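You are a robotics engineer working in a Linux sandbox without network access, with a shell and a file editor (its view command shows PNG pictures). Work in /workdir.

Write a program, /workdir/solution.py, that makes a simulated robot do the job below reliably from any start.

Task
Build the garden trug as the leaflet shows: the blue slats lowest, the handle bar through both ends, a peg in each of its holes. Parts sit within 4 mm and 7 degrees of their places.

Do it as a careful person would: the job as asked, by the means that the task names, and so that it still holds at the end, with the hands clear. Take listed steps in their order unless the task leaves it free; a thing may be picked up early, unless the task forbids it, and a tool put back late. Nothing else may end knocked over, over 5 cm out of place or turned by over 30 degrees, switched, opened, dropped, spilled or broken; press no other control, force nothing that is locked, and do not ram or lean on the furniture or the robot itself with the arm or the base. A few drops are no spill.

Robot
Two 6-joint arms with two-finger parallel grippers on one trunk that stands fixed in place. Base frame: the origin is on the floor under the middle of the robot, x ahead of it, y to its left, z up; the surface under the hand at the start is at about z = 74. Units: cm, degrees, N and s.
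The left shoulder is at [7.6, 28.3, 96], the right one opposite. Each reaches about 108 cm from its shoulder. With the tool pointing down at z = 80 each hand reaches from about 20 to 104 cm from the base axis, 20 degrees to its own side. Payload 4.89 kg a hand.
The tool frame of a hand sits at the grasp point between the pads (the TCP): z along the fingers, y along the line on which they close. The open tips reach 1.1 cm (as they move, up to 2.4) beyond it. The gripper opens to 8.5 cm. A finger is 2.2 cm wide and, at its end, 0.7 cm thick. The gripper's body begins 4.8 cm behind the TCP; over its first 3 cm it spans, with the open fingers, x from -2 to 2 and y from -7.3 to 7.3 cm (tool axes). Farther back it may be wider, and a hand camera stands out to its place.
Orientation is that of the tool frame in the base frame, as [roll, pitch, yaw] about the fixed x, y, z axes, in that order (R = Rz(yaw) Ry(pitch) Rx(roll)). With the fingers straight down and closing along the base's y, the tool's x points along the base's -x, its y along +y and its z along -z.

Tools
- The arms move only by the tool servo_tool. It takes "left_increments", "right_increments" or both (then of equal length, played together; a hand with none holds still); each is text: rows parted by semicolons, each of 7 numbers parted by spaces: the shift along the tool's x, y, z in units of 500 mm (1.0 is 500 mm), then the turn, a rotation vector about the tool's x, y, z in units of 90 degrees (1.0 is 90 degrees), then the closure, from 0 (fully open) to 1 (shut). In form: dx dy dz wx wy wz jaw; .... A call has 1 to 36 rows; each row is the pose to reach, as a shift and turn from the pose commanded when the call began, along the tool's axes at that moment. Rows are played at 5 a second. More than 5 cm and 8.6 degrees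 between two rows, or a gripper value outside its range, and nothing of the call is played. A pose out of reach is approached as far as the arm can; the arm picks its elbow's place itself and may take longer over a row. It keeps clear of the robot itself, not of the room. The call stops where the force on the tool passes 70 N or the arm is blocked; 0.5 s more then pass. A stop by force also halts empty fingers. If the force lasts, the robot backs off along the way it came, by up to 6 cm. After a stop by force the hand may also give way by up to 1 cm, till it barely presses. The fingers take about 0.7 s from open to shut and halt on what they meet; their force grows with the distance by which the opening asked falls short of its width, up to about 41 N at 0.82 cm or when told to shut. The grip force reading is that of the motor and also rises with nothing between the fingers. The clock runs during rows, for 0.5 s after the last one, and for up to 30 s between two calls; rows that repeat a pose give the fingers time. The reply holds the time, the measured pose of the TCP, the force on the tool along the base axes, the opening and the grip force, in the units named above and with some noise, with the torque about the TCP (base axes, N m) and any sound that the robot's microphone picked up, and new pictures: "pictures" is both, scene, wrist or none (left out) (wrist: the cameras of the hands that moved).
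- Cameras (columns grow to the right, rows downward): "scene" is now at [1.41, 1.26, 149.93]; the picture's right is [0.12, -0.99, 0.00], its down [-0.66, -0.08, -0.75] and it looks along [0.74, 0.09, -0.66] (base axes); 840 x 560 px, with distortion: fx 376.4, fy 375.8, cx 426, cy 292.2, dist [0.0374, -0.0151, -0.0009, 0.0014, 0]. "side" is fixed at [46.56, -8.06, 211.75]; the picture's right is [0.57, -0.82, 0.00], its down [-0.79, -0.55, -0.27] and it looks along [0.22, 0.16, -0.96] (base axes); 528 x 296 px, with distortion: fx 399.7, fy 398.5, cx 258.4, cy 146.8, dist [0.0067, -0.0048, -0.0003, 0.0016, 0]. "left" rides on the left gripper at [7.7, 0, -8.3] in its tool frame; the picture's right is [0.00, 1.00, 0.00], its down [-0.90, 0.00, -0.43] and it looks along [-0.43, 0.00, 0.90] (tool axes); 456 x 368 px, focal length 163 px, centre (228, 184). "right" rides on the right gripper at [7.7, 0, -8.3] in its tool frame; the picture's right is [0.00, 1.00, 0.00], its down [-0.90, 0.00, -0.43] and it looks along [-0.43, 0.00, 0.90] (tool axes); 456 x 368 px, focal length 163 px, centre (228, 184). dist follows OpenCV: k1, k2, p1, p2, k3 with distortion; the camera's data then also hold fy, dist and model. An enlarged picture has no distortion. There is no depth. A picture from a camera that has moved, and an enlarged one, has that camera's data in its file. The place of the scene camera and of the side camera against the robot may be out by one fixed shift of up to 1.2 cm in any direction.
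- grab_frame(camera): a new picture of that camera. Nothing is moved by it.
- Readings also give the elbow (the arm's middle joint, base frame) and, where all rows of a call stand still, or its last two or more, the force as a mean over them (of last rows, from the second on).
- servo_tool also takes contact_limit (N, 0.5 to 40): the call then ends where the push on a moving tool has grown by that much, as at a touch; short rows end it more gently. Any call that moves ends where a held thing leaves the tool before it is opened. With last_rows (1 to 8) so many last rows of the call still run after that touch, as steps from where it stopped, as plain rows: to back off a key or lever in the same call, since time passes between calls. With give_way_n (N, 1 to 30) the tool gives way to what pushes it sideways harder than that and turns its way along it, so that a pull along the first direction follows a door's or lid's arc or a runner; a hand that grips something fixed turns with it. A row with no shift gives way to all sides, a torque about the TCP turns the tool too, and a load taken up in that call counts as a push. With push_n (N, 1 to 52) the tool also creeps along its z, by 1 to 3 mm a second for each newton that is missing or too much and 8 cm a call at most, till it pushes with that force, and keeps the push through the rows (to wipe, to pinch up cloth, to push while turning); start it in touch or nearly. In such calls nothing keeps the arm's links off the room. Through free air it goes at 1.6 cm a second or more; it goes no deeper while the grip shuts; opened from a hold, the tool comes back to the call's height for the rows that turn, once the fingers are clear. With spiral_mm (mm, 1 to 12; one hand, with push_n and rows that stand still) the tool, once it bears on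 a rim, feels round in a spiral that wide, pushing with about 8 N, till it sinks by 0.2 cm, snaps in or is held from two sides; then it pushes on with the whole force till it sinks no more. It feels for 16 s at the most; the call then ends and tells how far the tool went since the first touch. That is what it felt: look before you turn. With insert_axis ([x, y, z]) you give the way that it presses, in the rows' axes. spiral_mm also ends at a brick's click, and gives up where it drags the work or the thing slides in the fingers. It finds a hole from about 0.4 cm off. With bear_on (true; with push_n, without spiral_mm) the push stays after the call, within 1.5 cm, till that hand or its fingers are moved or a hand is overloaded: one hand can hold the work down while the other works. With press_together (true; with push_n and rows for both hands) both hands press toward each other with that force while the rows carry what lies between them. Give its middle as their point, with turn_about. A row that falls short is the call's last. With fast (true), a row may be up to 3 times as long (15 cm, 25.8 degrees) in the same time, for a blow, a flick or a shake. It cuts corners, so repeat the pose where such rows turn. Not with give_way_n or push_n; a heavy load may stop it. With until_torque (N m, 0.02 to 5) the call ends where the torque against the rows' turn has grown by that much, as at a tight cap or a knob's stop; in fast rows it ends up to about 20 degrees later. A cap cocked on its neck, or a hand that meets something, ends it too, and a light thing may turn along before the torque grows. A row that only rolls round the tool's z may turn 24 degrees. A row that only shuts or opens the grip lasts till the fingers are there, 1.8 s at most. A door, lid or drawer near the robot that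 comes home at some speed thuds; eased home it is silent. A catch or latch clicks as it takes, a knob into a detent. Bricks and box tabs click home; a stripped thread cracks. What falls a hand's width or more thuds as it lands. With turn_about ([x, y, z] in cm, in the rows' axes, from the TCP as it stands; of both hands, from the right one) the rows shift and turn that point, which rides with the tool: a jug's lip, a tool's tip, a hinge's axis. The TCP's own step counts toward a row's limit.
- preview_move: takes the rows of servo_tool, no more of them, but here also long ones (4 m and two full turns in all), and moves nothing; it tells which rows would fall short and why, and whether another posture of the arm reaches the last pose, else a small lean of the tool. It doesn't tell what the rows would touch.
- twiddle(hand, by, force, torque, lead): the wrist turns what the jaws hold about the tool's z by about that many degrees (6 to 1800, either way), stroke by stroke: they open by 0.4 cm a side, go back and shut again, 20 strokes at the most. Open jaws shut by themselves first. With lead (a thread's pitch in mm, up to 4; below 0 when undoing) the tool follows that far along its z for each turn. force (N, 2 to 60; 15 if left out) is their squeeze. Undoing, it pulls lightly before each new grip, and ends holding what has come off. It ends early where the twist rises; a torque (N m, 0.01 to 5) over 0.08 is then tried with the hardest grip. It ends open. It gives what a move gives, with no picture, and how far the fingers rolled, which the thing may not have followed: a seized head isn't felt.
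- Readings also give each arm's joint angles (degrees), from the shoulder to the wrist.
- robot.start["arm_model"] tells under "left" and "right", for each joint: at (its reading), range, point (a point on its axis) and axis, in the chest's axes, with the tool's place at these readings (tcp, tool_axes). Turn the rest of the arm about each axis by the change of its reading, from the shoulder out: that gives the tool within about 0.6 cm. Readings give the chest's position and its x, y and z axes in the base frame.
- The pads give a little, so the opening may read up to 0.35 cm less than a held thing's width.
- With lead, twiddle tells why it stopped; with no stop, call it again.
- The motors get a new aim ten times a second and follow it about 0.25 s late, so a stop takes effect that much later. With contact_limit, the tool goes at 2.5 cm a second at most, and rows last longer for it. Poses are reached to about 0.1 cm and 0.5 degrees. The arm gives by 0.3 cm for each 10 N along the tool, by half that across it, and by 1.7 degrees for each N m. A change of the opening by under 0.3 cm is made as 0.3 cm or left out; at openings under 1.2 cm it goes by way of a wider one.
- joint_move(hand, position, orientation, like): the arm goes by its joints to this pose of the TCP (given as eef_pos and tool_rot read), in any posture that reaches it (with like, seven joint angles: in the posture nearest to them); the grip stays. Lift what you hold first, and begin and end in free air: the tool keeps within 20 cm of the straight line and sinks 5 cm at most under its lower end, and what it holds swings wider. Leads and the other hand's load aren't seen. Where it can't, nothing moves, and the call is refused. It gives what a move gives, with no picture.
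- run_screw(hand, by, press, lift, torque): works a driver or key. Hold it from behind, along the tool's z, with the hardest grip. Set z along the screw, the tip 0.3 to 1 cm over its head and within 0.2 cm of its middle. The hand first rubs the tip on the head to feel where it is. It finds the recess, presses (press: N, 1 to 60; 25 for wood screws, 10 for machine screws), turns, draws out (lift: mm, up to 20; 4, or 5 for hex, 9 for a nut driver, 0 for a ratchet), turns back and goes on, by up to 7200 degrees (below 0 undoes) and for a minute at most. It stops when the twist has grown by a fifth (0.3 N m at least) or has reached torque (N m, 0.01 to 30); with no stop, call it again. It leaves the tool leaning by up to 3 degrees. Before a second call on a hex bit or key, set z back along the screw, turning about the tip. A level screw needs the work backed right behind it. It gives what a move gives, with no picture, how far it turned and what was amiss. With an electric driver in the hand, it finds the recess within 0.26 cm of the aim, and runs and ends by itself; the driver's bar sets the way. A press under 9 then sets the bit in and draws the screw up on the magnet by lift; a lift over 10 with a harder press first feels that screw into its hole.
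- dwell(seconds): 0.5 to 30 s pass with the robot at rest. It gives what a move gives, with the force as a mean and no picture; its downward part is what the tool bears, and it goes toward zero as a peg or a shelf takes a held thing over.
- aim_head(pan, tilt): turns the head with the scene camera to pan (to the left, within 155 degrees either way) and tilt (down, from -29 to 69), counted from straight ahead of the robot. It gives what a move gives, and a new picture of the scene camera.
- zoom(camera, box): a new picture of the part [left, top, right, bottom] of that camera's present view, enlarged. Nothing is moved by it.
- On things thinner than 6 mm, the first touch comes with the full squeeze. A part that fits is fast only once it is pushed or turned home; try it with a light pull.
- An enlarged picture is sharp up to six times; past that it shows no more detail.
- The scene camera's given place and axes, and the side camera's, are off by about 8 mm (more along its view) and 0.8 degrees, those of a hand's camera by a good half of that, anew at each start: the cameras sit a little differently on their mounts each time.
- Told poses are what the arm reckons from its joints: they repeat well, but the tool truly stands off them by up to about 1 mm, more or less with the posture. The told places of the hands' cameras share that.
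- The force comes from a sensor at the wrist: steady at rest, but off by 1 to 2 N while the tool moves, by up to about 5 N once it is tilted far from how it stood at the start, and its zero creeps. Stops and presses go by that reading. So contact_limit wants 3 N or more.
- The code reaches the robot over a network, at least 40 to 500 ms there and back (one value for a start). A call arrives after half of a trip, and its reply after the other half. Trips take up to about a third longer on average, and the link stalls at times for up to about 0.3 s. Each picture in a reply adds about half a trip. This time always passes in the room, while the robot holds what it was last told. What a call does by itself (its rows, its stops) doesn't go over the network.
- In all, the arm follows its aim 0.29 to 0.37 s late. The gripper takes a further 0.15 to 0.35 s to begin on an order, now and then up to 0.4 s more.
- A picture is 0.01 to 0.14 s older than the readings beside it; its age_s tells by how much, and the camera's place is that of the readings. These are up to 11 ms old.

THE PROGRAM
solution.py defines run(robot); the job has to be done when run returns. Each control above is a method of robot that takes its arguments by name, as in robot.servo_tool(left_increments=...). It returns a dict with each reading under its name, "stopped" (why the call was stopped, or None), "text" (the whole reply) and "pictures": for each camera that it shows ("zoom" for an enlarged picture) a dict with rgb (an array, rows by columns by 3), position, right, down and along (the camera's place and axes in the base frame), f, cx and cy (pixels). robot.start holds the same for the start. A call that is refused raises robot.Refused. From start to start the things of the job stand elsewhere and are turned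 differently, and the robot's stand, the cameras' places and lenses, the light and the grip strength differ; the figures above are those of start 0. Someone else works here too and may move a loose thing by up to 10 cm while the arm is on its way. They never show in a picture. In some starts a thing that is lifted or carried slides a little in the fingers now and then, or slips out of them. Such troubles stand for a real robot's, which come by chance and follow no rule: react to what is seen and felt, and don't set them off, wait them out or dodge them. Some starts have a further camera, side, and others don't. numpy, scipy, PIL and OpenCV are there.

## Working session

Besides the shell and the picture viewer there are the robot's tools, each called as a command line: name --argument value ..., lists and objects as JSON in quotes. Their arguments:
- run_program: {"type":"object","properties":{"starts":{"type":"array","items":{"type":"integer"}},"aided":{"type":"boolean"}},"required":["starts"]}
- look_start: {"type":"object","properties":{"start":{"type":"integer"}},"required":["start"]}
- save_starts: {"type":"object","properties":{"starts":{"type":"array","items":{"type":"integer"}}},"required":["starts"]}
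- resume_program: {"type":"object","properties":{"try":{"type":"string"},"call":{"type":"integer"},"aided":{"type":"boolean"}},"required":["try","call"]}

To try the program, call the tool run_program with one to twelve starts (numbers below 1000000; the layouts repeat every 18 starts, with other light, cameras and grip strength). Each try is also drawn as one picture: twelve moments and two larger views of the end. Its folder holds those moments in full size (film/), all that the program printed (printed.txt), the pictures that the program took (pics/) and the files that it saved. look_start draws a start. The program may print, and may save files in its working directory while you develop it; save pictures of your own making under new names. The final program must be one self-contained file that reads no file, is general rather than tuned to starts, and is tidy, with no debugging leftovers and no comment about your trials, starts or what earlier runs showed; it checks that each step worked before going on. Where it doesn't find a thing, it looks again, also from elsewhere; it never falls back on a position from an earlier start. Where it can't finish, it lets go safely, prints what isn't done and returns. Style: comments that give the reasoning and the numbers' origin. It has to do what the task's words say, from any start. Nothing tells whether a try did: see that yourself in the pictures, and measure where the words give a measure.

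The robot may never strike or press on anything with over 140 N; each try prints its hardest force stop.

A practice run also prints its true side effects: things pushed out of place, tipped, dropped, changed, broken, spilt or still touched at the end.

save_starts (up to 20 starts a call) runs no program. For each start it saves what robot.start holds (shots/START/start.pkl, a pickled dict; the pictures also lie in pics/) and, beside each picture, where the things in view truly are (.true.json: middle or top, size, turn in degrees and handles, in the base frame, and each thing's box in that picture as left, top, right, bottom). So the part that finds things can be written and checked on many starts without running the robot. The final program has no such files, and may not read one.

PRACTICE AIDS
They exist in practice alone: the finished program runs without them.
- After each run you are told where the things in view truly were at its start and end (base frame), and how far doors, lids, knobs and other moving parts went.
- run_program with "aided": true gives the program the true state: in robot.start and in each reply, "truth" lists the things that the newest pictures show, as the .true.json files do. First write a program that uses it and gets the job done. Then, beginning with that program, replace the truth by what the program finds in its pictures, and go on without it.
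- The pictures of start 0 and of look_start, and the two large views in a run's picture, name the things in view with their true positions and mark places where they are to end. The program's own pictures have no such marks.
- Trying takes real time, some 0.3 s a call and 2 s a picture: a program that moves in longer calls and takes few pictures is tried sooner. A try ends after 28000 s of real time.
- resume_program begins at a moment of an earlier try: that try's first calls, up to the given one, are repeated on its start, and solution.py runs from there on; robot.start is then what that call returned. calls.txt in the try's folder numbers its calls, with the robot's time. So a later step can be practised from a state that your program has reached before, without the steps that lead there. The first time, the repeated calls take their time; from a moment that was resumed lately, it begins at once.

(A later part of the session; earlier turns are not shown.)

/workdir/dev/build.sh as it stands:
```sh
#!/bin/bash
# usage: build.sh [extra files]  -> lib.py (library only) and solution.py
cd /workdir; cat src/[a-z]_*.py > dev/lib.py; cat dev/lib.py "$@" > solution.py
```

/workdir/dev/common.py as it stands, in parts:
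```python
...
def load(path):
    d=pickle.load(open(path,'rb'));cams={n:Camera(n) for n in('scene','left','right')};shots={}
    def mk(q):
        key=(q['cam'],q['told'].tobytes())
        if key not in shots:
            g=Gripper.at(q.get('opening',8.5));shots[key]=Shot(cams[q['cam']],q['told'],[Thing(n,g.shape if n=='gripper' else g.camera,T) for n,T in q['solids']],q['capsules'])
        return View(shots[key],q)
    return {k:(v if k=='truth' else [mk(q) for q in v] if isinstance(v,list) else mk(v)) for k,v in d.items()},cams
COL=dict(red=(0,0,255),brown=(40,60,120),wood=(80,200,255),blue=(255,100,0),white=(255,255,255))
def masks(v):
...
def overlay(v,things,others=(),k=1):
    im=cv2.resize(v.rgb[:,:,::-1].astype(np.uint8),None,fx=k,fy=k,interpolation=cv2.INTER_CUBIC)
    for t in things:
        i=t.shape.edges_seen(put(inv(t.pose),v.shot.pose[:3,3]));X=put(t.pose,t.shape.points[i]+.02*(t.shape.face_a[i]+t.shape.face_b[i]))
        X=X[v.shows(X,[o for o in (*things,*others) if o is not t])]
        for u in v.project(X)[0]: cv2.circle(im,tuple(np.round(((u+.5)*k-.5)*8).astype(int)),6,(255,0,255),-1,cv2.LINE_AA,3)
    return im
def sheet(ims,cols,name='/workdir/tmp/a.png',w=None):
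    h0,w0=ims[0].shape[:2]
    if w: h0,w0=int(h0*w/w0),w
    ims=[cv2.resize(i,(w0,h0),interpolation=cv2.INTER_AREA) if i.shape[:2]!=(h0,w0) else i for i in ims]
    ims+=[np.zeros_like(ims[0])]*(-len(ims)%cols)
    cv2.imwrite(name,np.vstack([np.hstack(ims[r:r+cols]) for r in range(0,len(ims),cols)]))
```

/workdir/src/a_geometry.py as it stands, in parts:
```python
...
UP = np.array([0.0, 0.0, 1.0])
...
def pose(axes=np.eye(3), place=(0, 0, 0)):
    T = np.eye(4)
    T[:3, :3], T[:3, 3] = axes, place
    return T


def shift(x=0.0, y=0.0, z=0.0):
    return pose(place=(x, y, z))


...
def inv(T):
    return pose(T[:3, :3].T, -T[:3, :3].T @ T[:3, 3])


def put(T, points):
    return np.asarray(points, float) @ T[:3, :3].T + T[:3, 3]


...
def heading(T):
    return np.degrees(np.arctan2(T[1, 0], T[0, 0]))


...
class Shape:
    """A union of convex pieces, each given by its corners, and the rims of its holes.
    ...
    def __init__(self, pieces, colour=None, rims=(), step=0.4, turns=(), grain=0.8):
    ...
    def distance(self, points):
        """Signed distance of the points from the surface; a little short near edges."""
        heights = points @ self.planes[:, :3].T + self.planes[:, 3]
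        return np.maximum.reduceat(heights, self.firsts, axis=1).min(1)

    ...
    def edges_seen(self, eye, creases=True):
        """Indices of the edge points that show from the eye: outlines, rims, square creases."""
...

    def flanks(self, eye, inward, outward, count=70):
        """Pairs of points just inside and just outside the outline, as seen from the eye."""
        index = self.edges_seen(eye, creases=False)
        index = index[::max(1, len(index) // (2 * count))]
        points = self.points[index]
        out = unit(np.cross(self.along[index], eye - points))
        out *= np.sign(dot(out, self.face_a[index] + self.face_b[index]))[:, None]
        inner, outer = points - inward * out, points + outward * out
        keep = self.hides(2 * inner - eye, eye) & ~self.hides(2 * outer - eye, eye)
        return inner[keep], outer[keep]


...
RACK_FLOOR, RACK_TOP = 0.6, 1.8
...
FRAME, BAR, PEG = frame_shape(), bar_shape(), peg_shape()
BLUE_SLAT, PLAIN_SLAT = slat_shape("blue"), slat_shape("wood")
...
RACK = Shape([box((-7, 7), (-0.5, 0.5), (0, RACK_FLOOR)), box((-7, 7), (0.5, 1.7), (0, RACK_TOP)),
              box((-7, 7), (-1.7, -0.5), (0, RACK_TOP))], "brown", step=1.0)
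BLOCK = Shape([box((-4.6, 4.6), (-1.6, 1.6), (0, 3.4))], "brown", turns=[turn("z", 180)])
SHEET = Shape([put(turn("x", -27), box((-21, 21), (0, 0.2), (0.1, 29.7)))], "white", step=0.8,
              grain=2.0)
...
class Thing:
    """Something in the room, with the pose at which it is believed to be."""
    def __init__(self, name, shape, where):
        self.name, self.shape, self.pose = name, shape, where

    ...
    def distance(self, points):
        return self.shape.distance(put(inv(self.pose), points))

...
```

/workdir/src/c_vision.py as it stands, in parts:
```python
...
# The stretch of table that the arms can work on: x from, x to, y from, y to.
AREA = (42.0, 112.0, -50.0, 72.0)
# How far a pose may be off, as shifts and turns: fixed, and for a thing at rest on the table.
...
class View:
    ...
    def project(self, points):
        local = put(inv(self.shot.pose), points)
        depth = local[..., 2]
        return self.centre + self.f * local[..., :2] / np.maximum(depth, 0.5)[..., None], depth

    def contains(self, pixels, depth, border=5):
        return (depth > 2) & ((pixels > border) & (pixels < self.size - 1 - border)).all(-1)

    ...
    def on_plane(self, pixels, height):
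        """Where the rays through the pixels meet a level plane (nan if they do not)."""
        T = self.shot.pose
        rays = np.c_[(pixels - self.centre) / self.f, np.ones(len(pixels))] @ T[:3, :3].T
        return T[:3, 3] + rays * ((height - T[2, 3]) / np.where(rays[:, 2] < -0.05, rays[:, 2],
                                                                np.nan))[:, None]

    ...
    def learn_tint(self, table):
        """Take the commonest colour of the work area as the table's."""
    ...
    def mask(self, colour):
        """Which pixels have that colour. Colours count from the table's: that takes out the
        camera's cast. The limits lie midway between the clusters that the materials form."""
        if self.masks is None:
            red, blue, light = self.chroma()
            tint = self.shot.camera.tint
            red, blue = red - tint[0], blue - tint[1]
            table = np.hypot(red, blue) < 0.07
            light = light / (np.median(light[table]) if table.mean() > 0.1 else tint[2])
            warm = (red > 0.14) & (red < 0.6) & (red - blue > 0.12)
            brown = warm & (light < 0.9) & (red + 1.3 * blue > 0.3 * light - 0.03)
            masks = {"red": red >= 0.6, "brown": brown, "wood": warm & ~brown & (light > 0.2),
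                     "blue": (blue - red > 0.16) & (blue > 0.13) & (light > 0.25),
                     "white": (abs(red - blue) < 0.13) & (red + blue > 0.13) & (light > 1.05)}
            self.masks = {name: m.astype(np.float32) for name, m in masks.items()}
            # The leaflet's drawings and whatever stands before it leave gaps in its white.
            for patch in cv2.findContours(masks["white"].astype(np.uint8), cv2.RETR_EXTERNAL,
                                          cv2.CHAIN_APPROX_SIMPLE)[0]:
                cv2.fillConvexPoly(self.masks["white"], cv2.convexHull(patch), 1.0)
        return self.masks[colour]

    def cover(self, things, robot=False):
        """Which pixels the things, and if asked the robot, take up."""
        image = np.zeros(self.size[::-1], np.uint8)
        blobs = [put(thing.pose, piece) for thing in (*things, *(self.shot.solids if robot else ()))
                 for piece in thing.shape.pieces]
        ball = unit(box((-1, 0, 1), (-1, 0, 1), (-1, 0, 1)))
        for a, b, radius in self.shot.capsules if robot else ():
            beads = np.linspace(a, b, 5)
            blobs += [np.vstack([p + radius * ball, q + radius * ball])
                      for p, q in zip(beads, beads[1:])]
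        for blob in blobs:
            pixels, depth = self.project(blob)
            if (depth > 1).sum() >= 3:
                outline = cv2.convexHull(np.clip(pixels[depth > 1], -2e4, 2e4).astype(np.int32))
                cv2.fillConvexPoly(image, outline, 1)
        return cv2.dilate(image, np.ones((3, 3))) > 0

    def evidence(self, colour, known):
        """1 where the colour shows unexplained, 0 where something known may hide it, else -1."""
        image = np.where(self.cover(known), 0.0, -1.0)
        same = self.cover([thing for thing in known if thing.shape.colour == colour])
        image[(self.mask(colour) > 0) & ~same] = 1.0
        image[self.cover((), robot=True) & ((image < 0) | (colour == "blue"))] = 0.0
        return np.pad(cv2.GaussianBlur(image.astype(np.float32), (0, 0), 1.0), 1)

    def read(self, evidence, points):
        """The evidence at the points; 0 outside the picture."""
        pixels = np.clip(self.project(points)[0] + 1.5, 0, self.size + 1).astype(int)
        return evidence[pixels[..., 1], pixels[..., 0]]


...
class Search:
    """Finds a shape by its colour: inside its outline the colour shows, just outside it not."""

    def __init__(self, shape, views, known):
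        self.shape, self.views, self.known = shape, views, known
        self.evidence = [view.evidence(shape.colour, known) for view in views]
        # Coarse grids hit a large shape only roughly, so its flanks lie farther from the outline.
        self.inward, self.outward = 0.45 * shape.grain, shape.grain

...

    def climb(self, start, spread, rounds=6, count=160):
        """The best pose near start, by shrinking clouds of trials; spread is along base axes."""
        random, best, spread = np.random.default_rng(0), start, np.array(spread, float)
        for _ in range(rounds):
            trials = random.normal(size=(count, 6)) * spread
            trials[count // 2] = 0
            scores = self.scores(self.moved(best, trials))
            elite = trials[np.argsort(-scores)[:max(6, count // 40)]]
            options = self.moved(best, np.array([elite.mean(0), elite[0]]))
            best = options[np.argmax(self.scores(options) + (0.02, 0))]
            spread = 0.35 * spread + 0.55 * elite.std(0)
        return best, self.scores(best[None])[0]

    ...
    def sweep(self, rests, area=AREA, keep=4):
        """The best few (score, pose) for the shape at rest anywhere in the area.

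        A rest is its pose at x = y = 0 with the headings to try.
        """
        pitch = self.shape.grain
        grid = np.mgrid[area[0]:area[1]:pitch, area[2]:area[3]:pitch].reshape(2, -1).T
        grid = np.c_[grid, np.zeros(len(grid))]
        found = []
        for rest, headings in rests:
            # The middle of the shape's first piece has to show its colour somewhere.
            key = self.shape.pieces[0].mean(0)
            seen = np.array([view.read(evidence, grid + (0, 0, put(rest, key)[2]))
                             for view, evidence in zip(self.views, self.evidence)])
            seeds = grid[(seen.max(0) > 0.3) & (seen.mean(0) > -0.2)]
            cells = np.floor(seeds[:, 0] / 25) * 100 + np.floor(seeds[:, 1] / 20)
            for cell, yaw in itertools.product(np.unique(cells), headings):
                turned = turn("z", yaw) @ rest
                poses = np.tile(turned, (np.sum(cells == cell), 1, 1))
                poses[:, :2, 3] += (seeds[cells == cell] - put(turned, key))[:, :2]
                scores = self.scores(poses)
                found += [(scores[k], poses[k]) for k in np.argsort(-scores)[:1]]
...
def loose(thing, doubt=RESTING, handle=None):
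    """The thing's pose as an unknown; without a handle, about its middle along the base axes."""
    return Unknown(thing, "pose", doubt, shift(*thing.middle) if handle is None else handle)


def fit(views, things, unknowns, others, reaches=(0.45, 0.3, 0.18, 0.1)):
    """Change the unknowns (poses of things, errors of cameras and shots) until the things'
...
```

View /workdir/tmp/a.png

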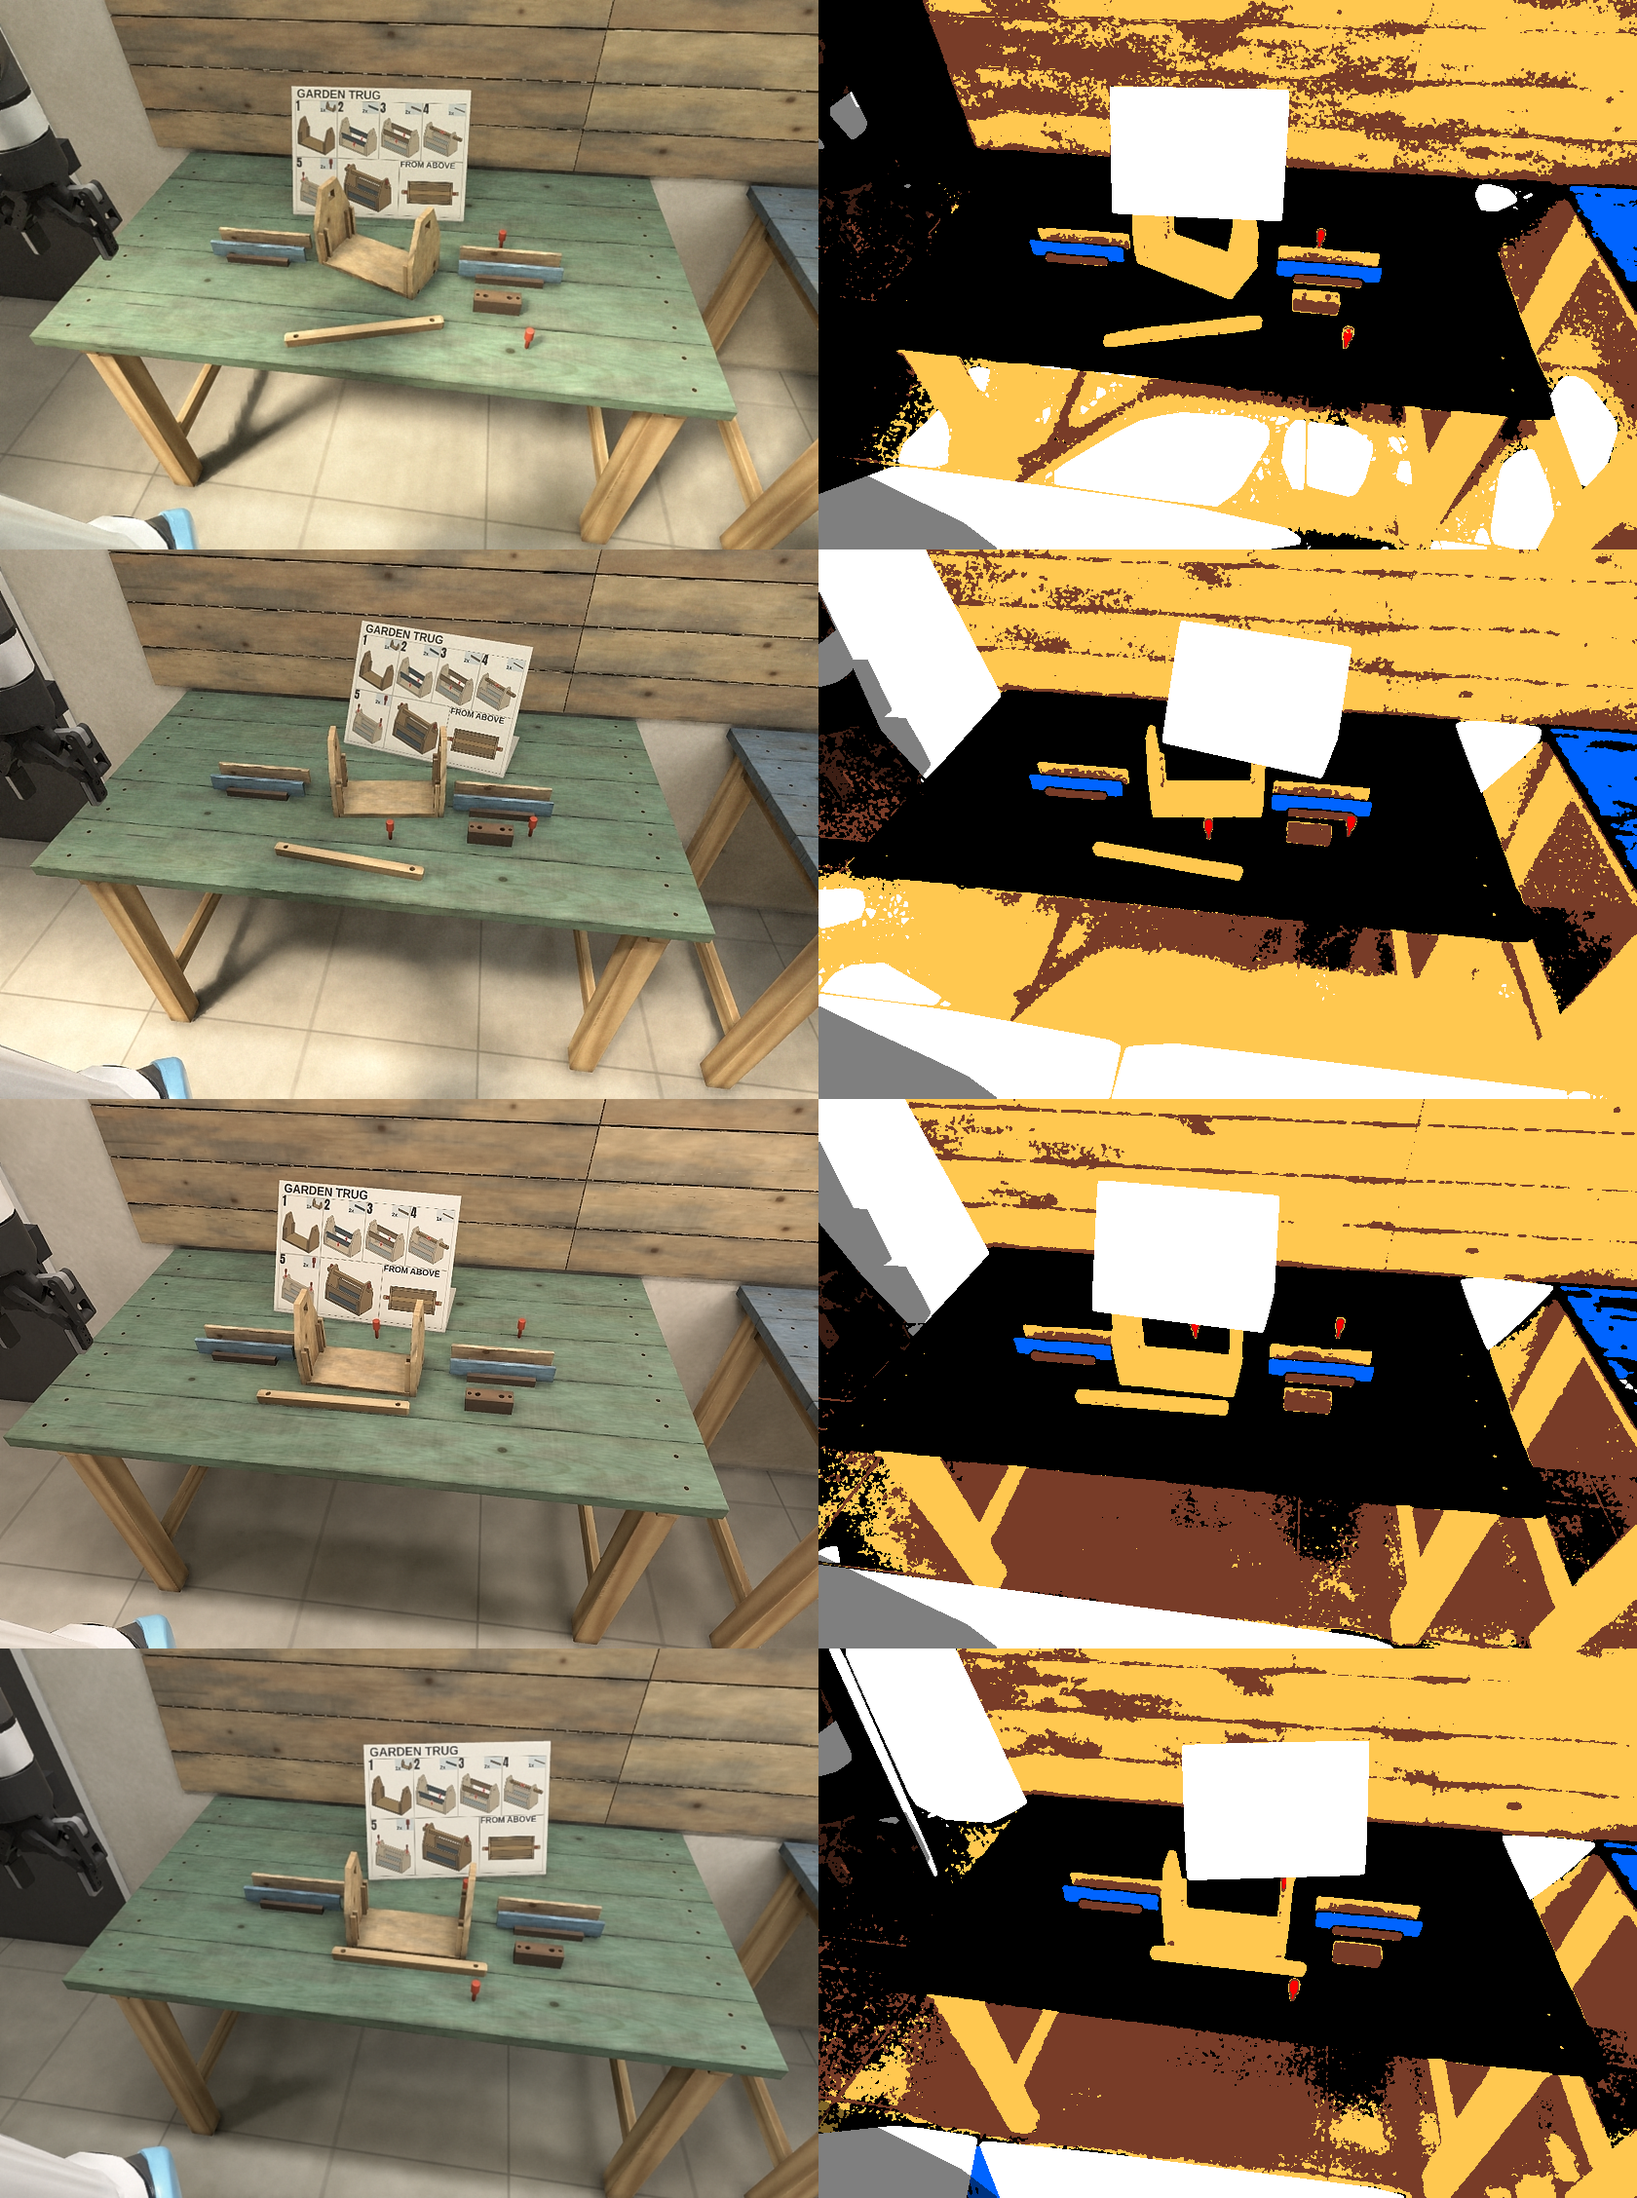

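```bash
cd /workdir && python - <<'EOF'
import re
p='src/a_geometry.py'; s=open(p).read()
s=s.replace('''        """Pairs of points just inside and just outside the outline, as seen from the eye."""
        index = self.edges_seen(eye, creases=False)
        index = index[::max(1, len(index) // (2 * count))]
''','''        """Pairs of points just inside and just outside the outline, as seen from the eye, with
        weights by which the short ends of a long shape count for more."""
        index = self.edges_seen(eye, creases=False)
        index = index[::max(1, len(index) // count)]
''')
s=s.replace('''        return inner[keep], outer[keep]
''','''        alike = (np.maximum(out[keep] @ out[keep].T, 0) ** 8).sum(1)
        return inner[keep], outer[keep], alike ** -0.5
''').replace('outward, count=70','outward, count=90')
s=s.replace('(0, RACK_TOP))], "brown", step=1.0)','(0, RACK_TOP))], "wood", step=1.0)').replace('(0, 3.4))], "brown"','(0, 3.4))], "wood"')
open(p,'w').write(s)

p='src/c_vision.py'; s=open(p).read()
s=s.replace('''            warm = (red > 0.14) & (red < 0.6) & (red - blue > 0.12)
            brown = warm & (light < 0.9) & (red + 1.3 * blue > 0.3 * light - 0.03)
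            masks = {"red": red >= 0.6, "brown": brown, "wood": warm & ~brown & (light > 0.2),
''','''            masks = {"table": table & (light > 0.4), "red": red >= 0.6,
                     "wood": (red > 0.14) & (red < 0.6) & (red - blue > 0.12) & (light > 0.2),
''')
s=s.replace('''    def cover(self, things, robot=False):''','''    def table_top(self, height):
        """The table as a slab: the hull of the largest patch of its colour."""
        paint = cv2.morphologyEx(self.mask("table"), cv2.MORPH_OPEN, np.ones((3, 3)))
        paint = cv2.morphologyEx(paint, cv2.MORPH_CLOSE, np.ones((7, 7))).astype(np.uint8)
        patch = max(cv2.findContours(paint, cv2.RETR_EXTERNAL, cv2.CHAIN_APPROX_SIMPLE)[0],
                    key=cv2.contourArea)
        corners = self.on_plane(cv2.approxPolyDP(cv2.convexHull(patch), 4, True)[:, 0], 0 + height)
        corners[:, 2] = 0
        return Thing("table", Shape([np.vstack([corners, corners - 3 * UP])], step=10),
                     shift(z=height))

    def cover(self, things, robot=False):''')
old=s[s.index('    def evidence(self'):s.index('    def read(self')]
new='''    def evidence(self, colour, known, table):
        """1 where the colour shows unexplained, -1 where it does not, and 0 where that tells
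        nothing: something known may be in the way, or wall and floor are the background."""
        image = np.where(self.cover(known), 0.0, -1.0)
        same = self.cover([thing for thing in known if thing.shape.colour == colour])
        image[(self.mask(colour) > 0) & ~same] = 1.0
        image[self.cover((), robot=True) & ((image < 0) | (colour == "blue"))] = 0.0
        if colour != "white":
            image[(image > 0) & ~self.cover([table])] = 0.0
        return np.pad(cv2.GaussianBlur(image.astype(np.float32), (0, 0), 1.0), 1)

'''
s=s.replace(old,new)
old=s[s.index('    def __init__(self, shape, views, known):'):s.index('    def climb(')]
new='''    def __init__(self, shape, views, known, table, above=-10.0):
        self.shape, self.views, self.table = shape, views, table
        self.evidence = [view.evidence(shape.colour, known, table) for view in views]
        # What is less than `above` over the table is left out: a rack may hide it.
        self.lowest = table.pose[2, 3] + above

    def scores(self, poses):
        """From -1 to 1 for each of the poses, which have to be near one another."""
        total, weight = np.zeros(len(poses)), 1e-9
        centre, grain = poses[len(poses) // 2], self.shape.grain
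        for view, evidence in zip(self.views, self.evidence):
            eye = put(inv(centre), view.shot.pose[:3, 3])
            *flanks, weights = self.shape.flanks(eye, 0.45 * grain, grain)
            weights = weights * (put(centre, flanks[0])[:, 2] > self.lowest)
            if not weights.any():
                continue
            weights /= weights.sum()
            inner, outer = (view.read(evidence, flank @ poses[:, :3, :3].swapaxes(1, 2)
                                      + poses[:, None, :3, 3]) for flank in flanks)
            total += np.minimum(inner, (inner - outer) / 2) @ weights
            weight += max(view.contains(*view.project(put(centre, flanks[0]))) @ weights, 0.25)
        return total / weight

'''
s=s.replace(old,new)
s=s.replace('''        grid = np.c_[grid, np.zeros(len(grid))]
''','''        grid = np.c_[grid, np.zeros(len(grid))]
        grid = grid[self.table.distance(grid + self.table.middle * UP) < -1]
''')
s=s.replace('''            key = self.shape.pieces[0].mean(0)
''','''            key = self.shape.pieces[0].mean(0)
            key = key + rest[2, :3] * max(0.0, self.lowest + 0.8 - put(rest, key)[2])
''').replace('0 + height','height')
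s=s.replace('AREA = (42.0, 112.0, -50.0, 72.0)','AREA = (42.0, 125.0, -50.0, 72.0)')
open(p,'w').write(s)
EOF
dev/build.sh; sed -i "s/brown=(40,60,120),/table=(0,70,0),/" dev/common.py
cat > dev/t_det.py <<'EOF'
from common import *
import sys
ims=[]
for s in (1,2,9,10,13,15):
    d,cams=load(f'runs/004_start{s}/log.pkl');t0=time.time()
    d['area'].learn_tint(74);d['left'][0].learn_tint(74);d['right'][0].learn_tint(74)
    known=[];Z=74;table=d['area'].table_top(74);print(table.corners[:len(table.corners)//2,:2].round().tolist())
    def get(name,shape,rests,views,n=1,above=-10):
        for k in range(n):
            t1=time.time();c=Search(shape,views,known,table,above).sweep(rests)
            th=Thing(name,shape,c[0][1]);rk=[Thing('rack',RACK,th.pose@shift(z=-2.5))] if above>0 else []
            r,db=fit(views,[th],[loose(th)],known+rk)
            print(s,name,np.array([q[0] for q in c]),c[0][1][:3,3],th.pose[:3,3],round(heading(th.pose),1),np.array(r[th]),round(time.time()-t1,1))
            known.extend([th]+rk)
    V=[d['area']]
    get('leaflet',SHEET,[(shift(z=Z),range(-130,-50,5))],V)
    get('frame',FRAME,[(shift(z=Z),range(0,180,5))],V)
    V=[d['area']]+d['near']
    get('blue',BLUE_SLAT,[(shift(z=Z+2.5),range(0,180,4))],V,2,2.0)
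    get('bar',BAR,[(shift(z=Z+1),range(0,180,3))],V)
    get('plain',PLAIN_SLAT,[(shift(z=Z+2.5),range(0,180,4))],V,2,2.0)
    get('block',BLOCK,[(shift(z=Z),range(0,180,10))],V)
    get('peg',PEG,[(shift(z=Z+2.5),[0])],d['near'],2)
    ims.append(overlay(d['area'],known,k=2)[200:750,300:1300])
sheet(ims,2,w=900)
EOF
python dev/t_det.py
```

```text
[[58.0, 82.0], [129.0, 82.0], [133.0, -46.0], [131.0, -49.0], [58.0, -47.0], [56.0, -43.0], [56.0, 76.0]]
1 leaflet [1.   1.   0.98 0.76] [105.6   21.93  74.  ] [106.35  21.64  74.02] -85.3 [  0.79 180.  ] 0.2
1 frame [0.77 0.21 0.15 0.15] [87.19 18.76 74.  ] [86.95 18.67 74.02] 68.2 [  0.87 641.  ] 1.3
1 blue [0.9  0.9  0.88 0.37] [84.78 44.86 76.5 ] [85.05 45.07 76.5 ] 89.3 [  0.7 328. ] 1.2
1 blue [0.88 0.87 0.78 0.23] [85.54 -9.84 76.5 ] [85.96 -9.88 76.51] 90.8 [  0.9 304. ] 0.9
1 bar [0.96 0.49 0.42 0.36] [66.6  17.49 75.  ] [66.56 17.53 75.01] 106.9 [  0.98 871.  ] 4.8
1 plain [0.88 0.86 0.78 0.64] [89.55 45.09 76.5 ] [89.83 45.05 76.5 ] 89.1 [  0.72 294.  ] 3.2
1 plain [0.86 0.78 0.48 0.34] [90.45 -9.89 76.5 ] [90.88 -9.95 76.51] 90.8 [  0.88 244.  ] 2.9
1 block [0.75 0.73 0.32 0.3 ] [77.17 -7.35 74.  ] [77.13 -7.3  74.  ] 90.8 [  1. 206.] 0.7
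1 peg [0.64 0.5  0.07 0.05] [ 67.44 -13.01  76.5 ] [ 67.4  -13.01  76.5 ] -5.0 [ 1. 97.] 0.2
1 peg [0.5  0.07 0.05 0.02] [96.57 -8.21 76.5 ] [96.52 -8.22 76.5 ] 2.8 [ 0.98 93.  ] 0.2
[[54.0, 86.0], [113.0, 85.0], [112.0, -43.0], [110.0, -44.0], [41.0, -44.0], [40.0, -40.0], [42.0, 76.0]]
2 leaflet [1.   0.98 0.79 0.31] [85.36 27.02 74.  ] [85.45 27.06 74.03] -85.6 [  0.68 180.  ] 0.3
2 frame [0.7  0.7  0.37 0.22] [72.15 21.61 74.  ] [72.18 21.52 73.97] 87.8 [  0.88 615.  ] 1.5
2 blue [0.87 0.81 0.44 0.24] [69.27 47.5  76.5 ] [69.57 47.65 76.51] 89.4 [  0.92 308.  ] 1.2
2 blue [0.81 0.72 0.24 0.22] [68.76 -7.26 76.5 ] [68.96 -7.22 76.49] 89.4 [  0.89 306.  ] 0.7
2 bar [0.97 0.43 0.43 0.34] [58.77 19.49 75.  ] [58.67 19.47 74.98] 77.1 [  0.98 924.  ] 5.0
2 plain [0.82 0.77 0.53 0.44] [73.33 -7.3  76.5 ] [73.67 -7.31 76.48] 89.3 [  0.84 308.  ] 3.1
2 plain [0.77 0.72 0.44 0.33] [73.96 47.71 76.5 ] [74.3  47.62 76.5 ] 89.2 [  0.8 269. ] 2.8
2 block [0.79 0.31 0.28 0.27] [60.62 -4.77 74.  ] [60.5  -4.75 73.99] 89.5 [  1. 206.] 0.8
2 peg [0.59 0.44 0.08 0.07] [63.49 41.88 76.5 ] [63.26 41.75 76.5 ] 1.1 [ 0.99 97.  ] 0.2
2 peg [0.44 0.08 0.07 0.06] [84.48 -4.41 76.5 ] [84.42 -4.39 76.5 ] -10.1 [  1. 103.] 0.2
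[[64.0, 86.0], [137.0, 86.0], [136.0, -43.0], [134.0, -45.0], [63.0, -45.0], [61.0, -41.0], [61.0, 52.0]]
9 leaflet [1.   1.   1.   0.57] [110.6   11.64  74.  ] [110.6   11.41  74.01] -100.9 [  0.71 180.  ] 0.2
9 frame [0.79 0.33 0.32 0.21] [92.85 17.38 74.  ] [92.6  17.56 74.03] 97.4 [  0.82 559.  ] 1.4
9 blue [0.88 0.87 0.83 0.34] [90.88 47.8  76.5 ] [91.38 48.22 76.52] 89.7 [  0.88 304.  ] 1.3
9 blue [0.87 0.83 0.34 0.3 ] [90.63 -7.83 76.5 ] [91.03 -7.88 76.52] 89.6 [  0.99 306.  ] 0.9
9 bar [1.   0.99 0.41 0.37] [71.77 22.75 75.  ] [71.59 22.73 75.02] 83.6 [  0.95 858.  ] 5.1
9 plain [0.88 0.86 0.85 0.83] [95.95 47.85 76.5 ] [96.31 47.83 76.5 ] 89.7 [  0.88 262.  ] 3.1
9 plain [0.86 0.83 0.35 0.31] [95.56 -7.79 76.5 ] [95.92 -7.85 76.51] 89.5 [  0.96 242.  ] 2.7
9 block [0.69 0.33 0.28 0.27] [82.47 -5.41 74.  ] [82.28 -5.32 74.01] 90.0 [  0.99 206.  ] 0.8
9 peg [0.82 0.6  0.05 0.04] [80.03 15.43 76.5 ] [79.94 15.4  76.5 ] 4.1 [  1. 204.] 0.2
9 peg [0.6  0.05 0.04 0.04] [ 84.79 -13.95  76.5 ] [ 84.55 -13.91  76.5 ] -4.7 [  1. 103.] 0.2
[[54.0, 78.0], [126.0, 77.0], [124.0, -51.0], [120.0, -52.0], [53.0, -52.0], [51.0, -44.0], [52.0, 39.0]]
10 leaflet [1.   0.99 0.79 0.29] [97.76 22.48 74.  ] [97.92 22.53 74.01] -100.0 [  0.68 180.  ] 0.3
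10 frame [0.76 0.36 0.33 0.32] [83.22 11.18 74.  ] [83.09 10.87 74.  ] 95.5 [  0.87 558.  ] 1.4
10 blue [0.88 0.87 0.85 0.83] [80.81 39.34 76.5 ] [81.17 39.67 76.51] 89.2 [  0.94 304.  ] 1.2
10 blue [0.83 0.8  0.78 0.18] [ 79.88 -15.66  76.5 ] [ 80.16 -15.69  76.5 ] 91.2 [  0.68 304.  ] 0.9
10 bar [0.98 0.58 0.55 0.4 ] [63.28  7.57 75.  ] [63.2   7.54 74.99] 118.3 [  0.99 858.  ] 5.9
10 plain [0.88 0.86 0.77 0.35] [85.76 39.36 76.5 ] [85.98 39.37 76.5 ] 89.3 [  0.85 260.  ] 3.5
10 plain [0.86 0.77 0.35 0.35] [ 84.92 -15.68  76.5 ] [ 85.16 -15.71  76.49] 88.9 [  0.96 274.  ] 3.2
10 block [0.67 0.34 0.31 0.26] [ 71.98 -13.29  74.  ] [ 71.86 -13.26  73.99] 89.3 [  1. 206.] 1.1
10 peg [0.61 0.5  0.06 0.03] [ 65.24 -13.54  76.5 ] [ 65.05 -13.51  76.5 ] -3.2 [ 0.99 97.  ] 0.2
10 peg [0.5  0.06 0.05 0.03] [ 94.43 -15.32  76.5 ] [ 94.35 -15.29  76.5 ] -1.4 [  1. 103.] 0.2
[[58.0, 87.0], [131.0, 88.0], [132.0, -45.0], [58.0, -46.0], [56.0, -44.0], [55.0, 50.0], [56.0, 83.0]]
13 leaflet [1.   1.   1.   0.59] [103.44  26.26  74.  ] [103.32  26.14  74.  ] -91.7 [  0.54 180.  ] 0.2
13 frame [0.77 0.45 0.32 0.26] [84.77 21.87 74.  ] [84.29 21.54 74.  ] 88.5 [  0.74 615.  ] 1.4
13 blue [0.88 0.88 0.86 0.82] [85.48 -7.62 76.5 ] [85.98 -7.99 76.5 ] 90.0 [  0.87 304.  ] 1.4
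13 blue [0.88 0.84 0.82 0.35] [85.46 48.86 76.5 ] [85.9  49.16 76.52] 90.2 [  0.83 304.  ] 0.9
13 bar [0.98 0.51 0.38 0.34] [73.46 26.2  75.  ] [73.44 26.43 75.02] 90.7 [  0.88 889.  ] 5.6
13 plain [0.88 0.86 0.78 0.69] [90.47 -7.63 76.5 ] [90.95 -7.46 76.5 ] 90.0 [  0.88 248.  ] 3.4
13 plain [0.78 0.75 0.74 0.36] [90.46 49.15 76.5 ] [90.88 49.4  76.5 ] 90.1 [  0.87 258.  ] 2.7
13 block [0.78 0.78 0.76 0.3 ] [77.05 -5.21 74.  ] [77.01 -5.25 74.01] 90.4 [  0.91 206.  ] 0.8
13 peg [0.74 0.67 0.11 0.06] [96.92 21.19 76.5 ] [96.75 21.16 76.5 ] -1.9 [  1. 208.] 0.2
13 peg [0.67 0.11 0.06 0.01] [101.17 -12.12  76.5 ] [101.11 -12.12  76.5 ] -1.8 [  0.99 104.  ] 0.2
[[59.0, 76.0], [132.0, 75.0], [131.0, -55.0], [126.0, -56.0], [57.0, -55.0], [56.0, -54.0], [56.0, 34.0], [57.0, 73.0]]
15 leaflet [1.   1.   0.98 0.87] [103.51   1.78  74.  ] [103.58   1.53  74.  ] -79.1 [  0.59 180.  ] 0.3
15 frame [0.73 0.72 0.67 0.38] [80.81 10.87 74.  ] [81.03 10.81 74.  ] 88.7 [  0.64 630.  ] 1.3
15 blue [0.87 0.87 0.85 0.28] [ 85.39 -18.12  76.5 ] [ 85.84 -18.29  76.51] 89.2 [  0.96 304.  ] 1.3
15 blue [0.85 0.84 0.71 0.28] [86.17 37.62 76.5 ] [86.61 37.76 76.51] 89.2 [  0.91 304.  ] 0.8
15 bar [0.76 0.36 0.21 0.2 ] [72.3   9.75 75.  ] [72.32  9.76 75.02] 89.3 [  0.95 875.  ] 5.4
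15 plain [0.88 0.77 0.71 0.29] [ 90.51 -18.25  76.5 ] [ 90.73 -18.31  76.51] 89.1 [  0.95 248.  ] 3.6
15 plain [0.77 0.7  0.55 0.32] [91.28 37.65 76.5 ] [91.51 37.76 76.51] 89.4 [  0.95 238.  ] 3.3
15 block [0.71 0.7  0.32 0.3 ] [ 77.24 -15.67  74.  ] [ 77.09 -15.56  74.01] 89.4 [  0.99 206.  ] 1.0
15 peg [0.62 0.22 0.07 0.03] [65.06 -3.4  76.5 ] [65.02 -3.39 76.5 ] -1.7 [ 0.99 96.  ] 0.2
15 peg [0.22 0.07 0.03 0.01] [95.29 -0.45 76.5 ] [95.22 -0.35 76.5 ] 5.7 [ 0.91 32.  ] 0.2
```

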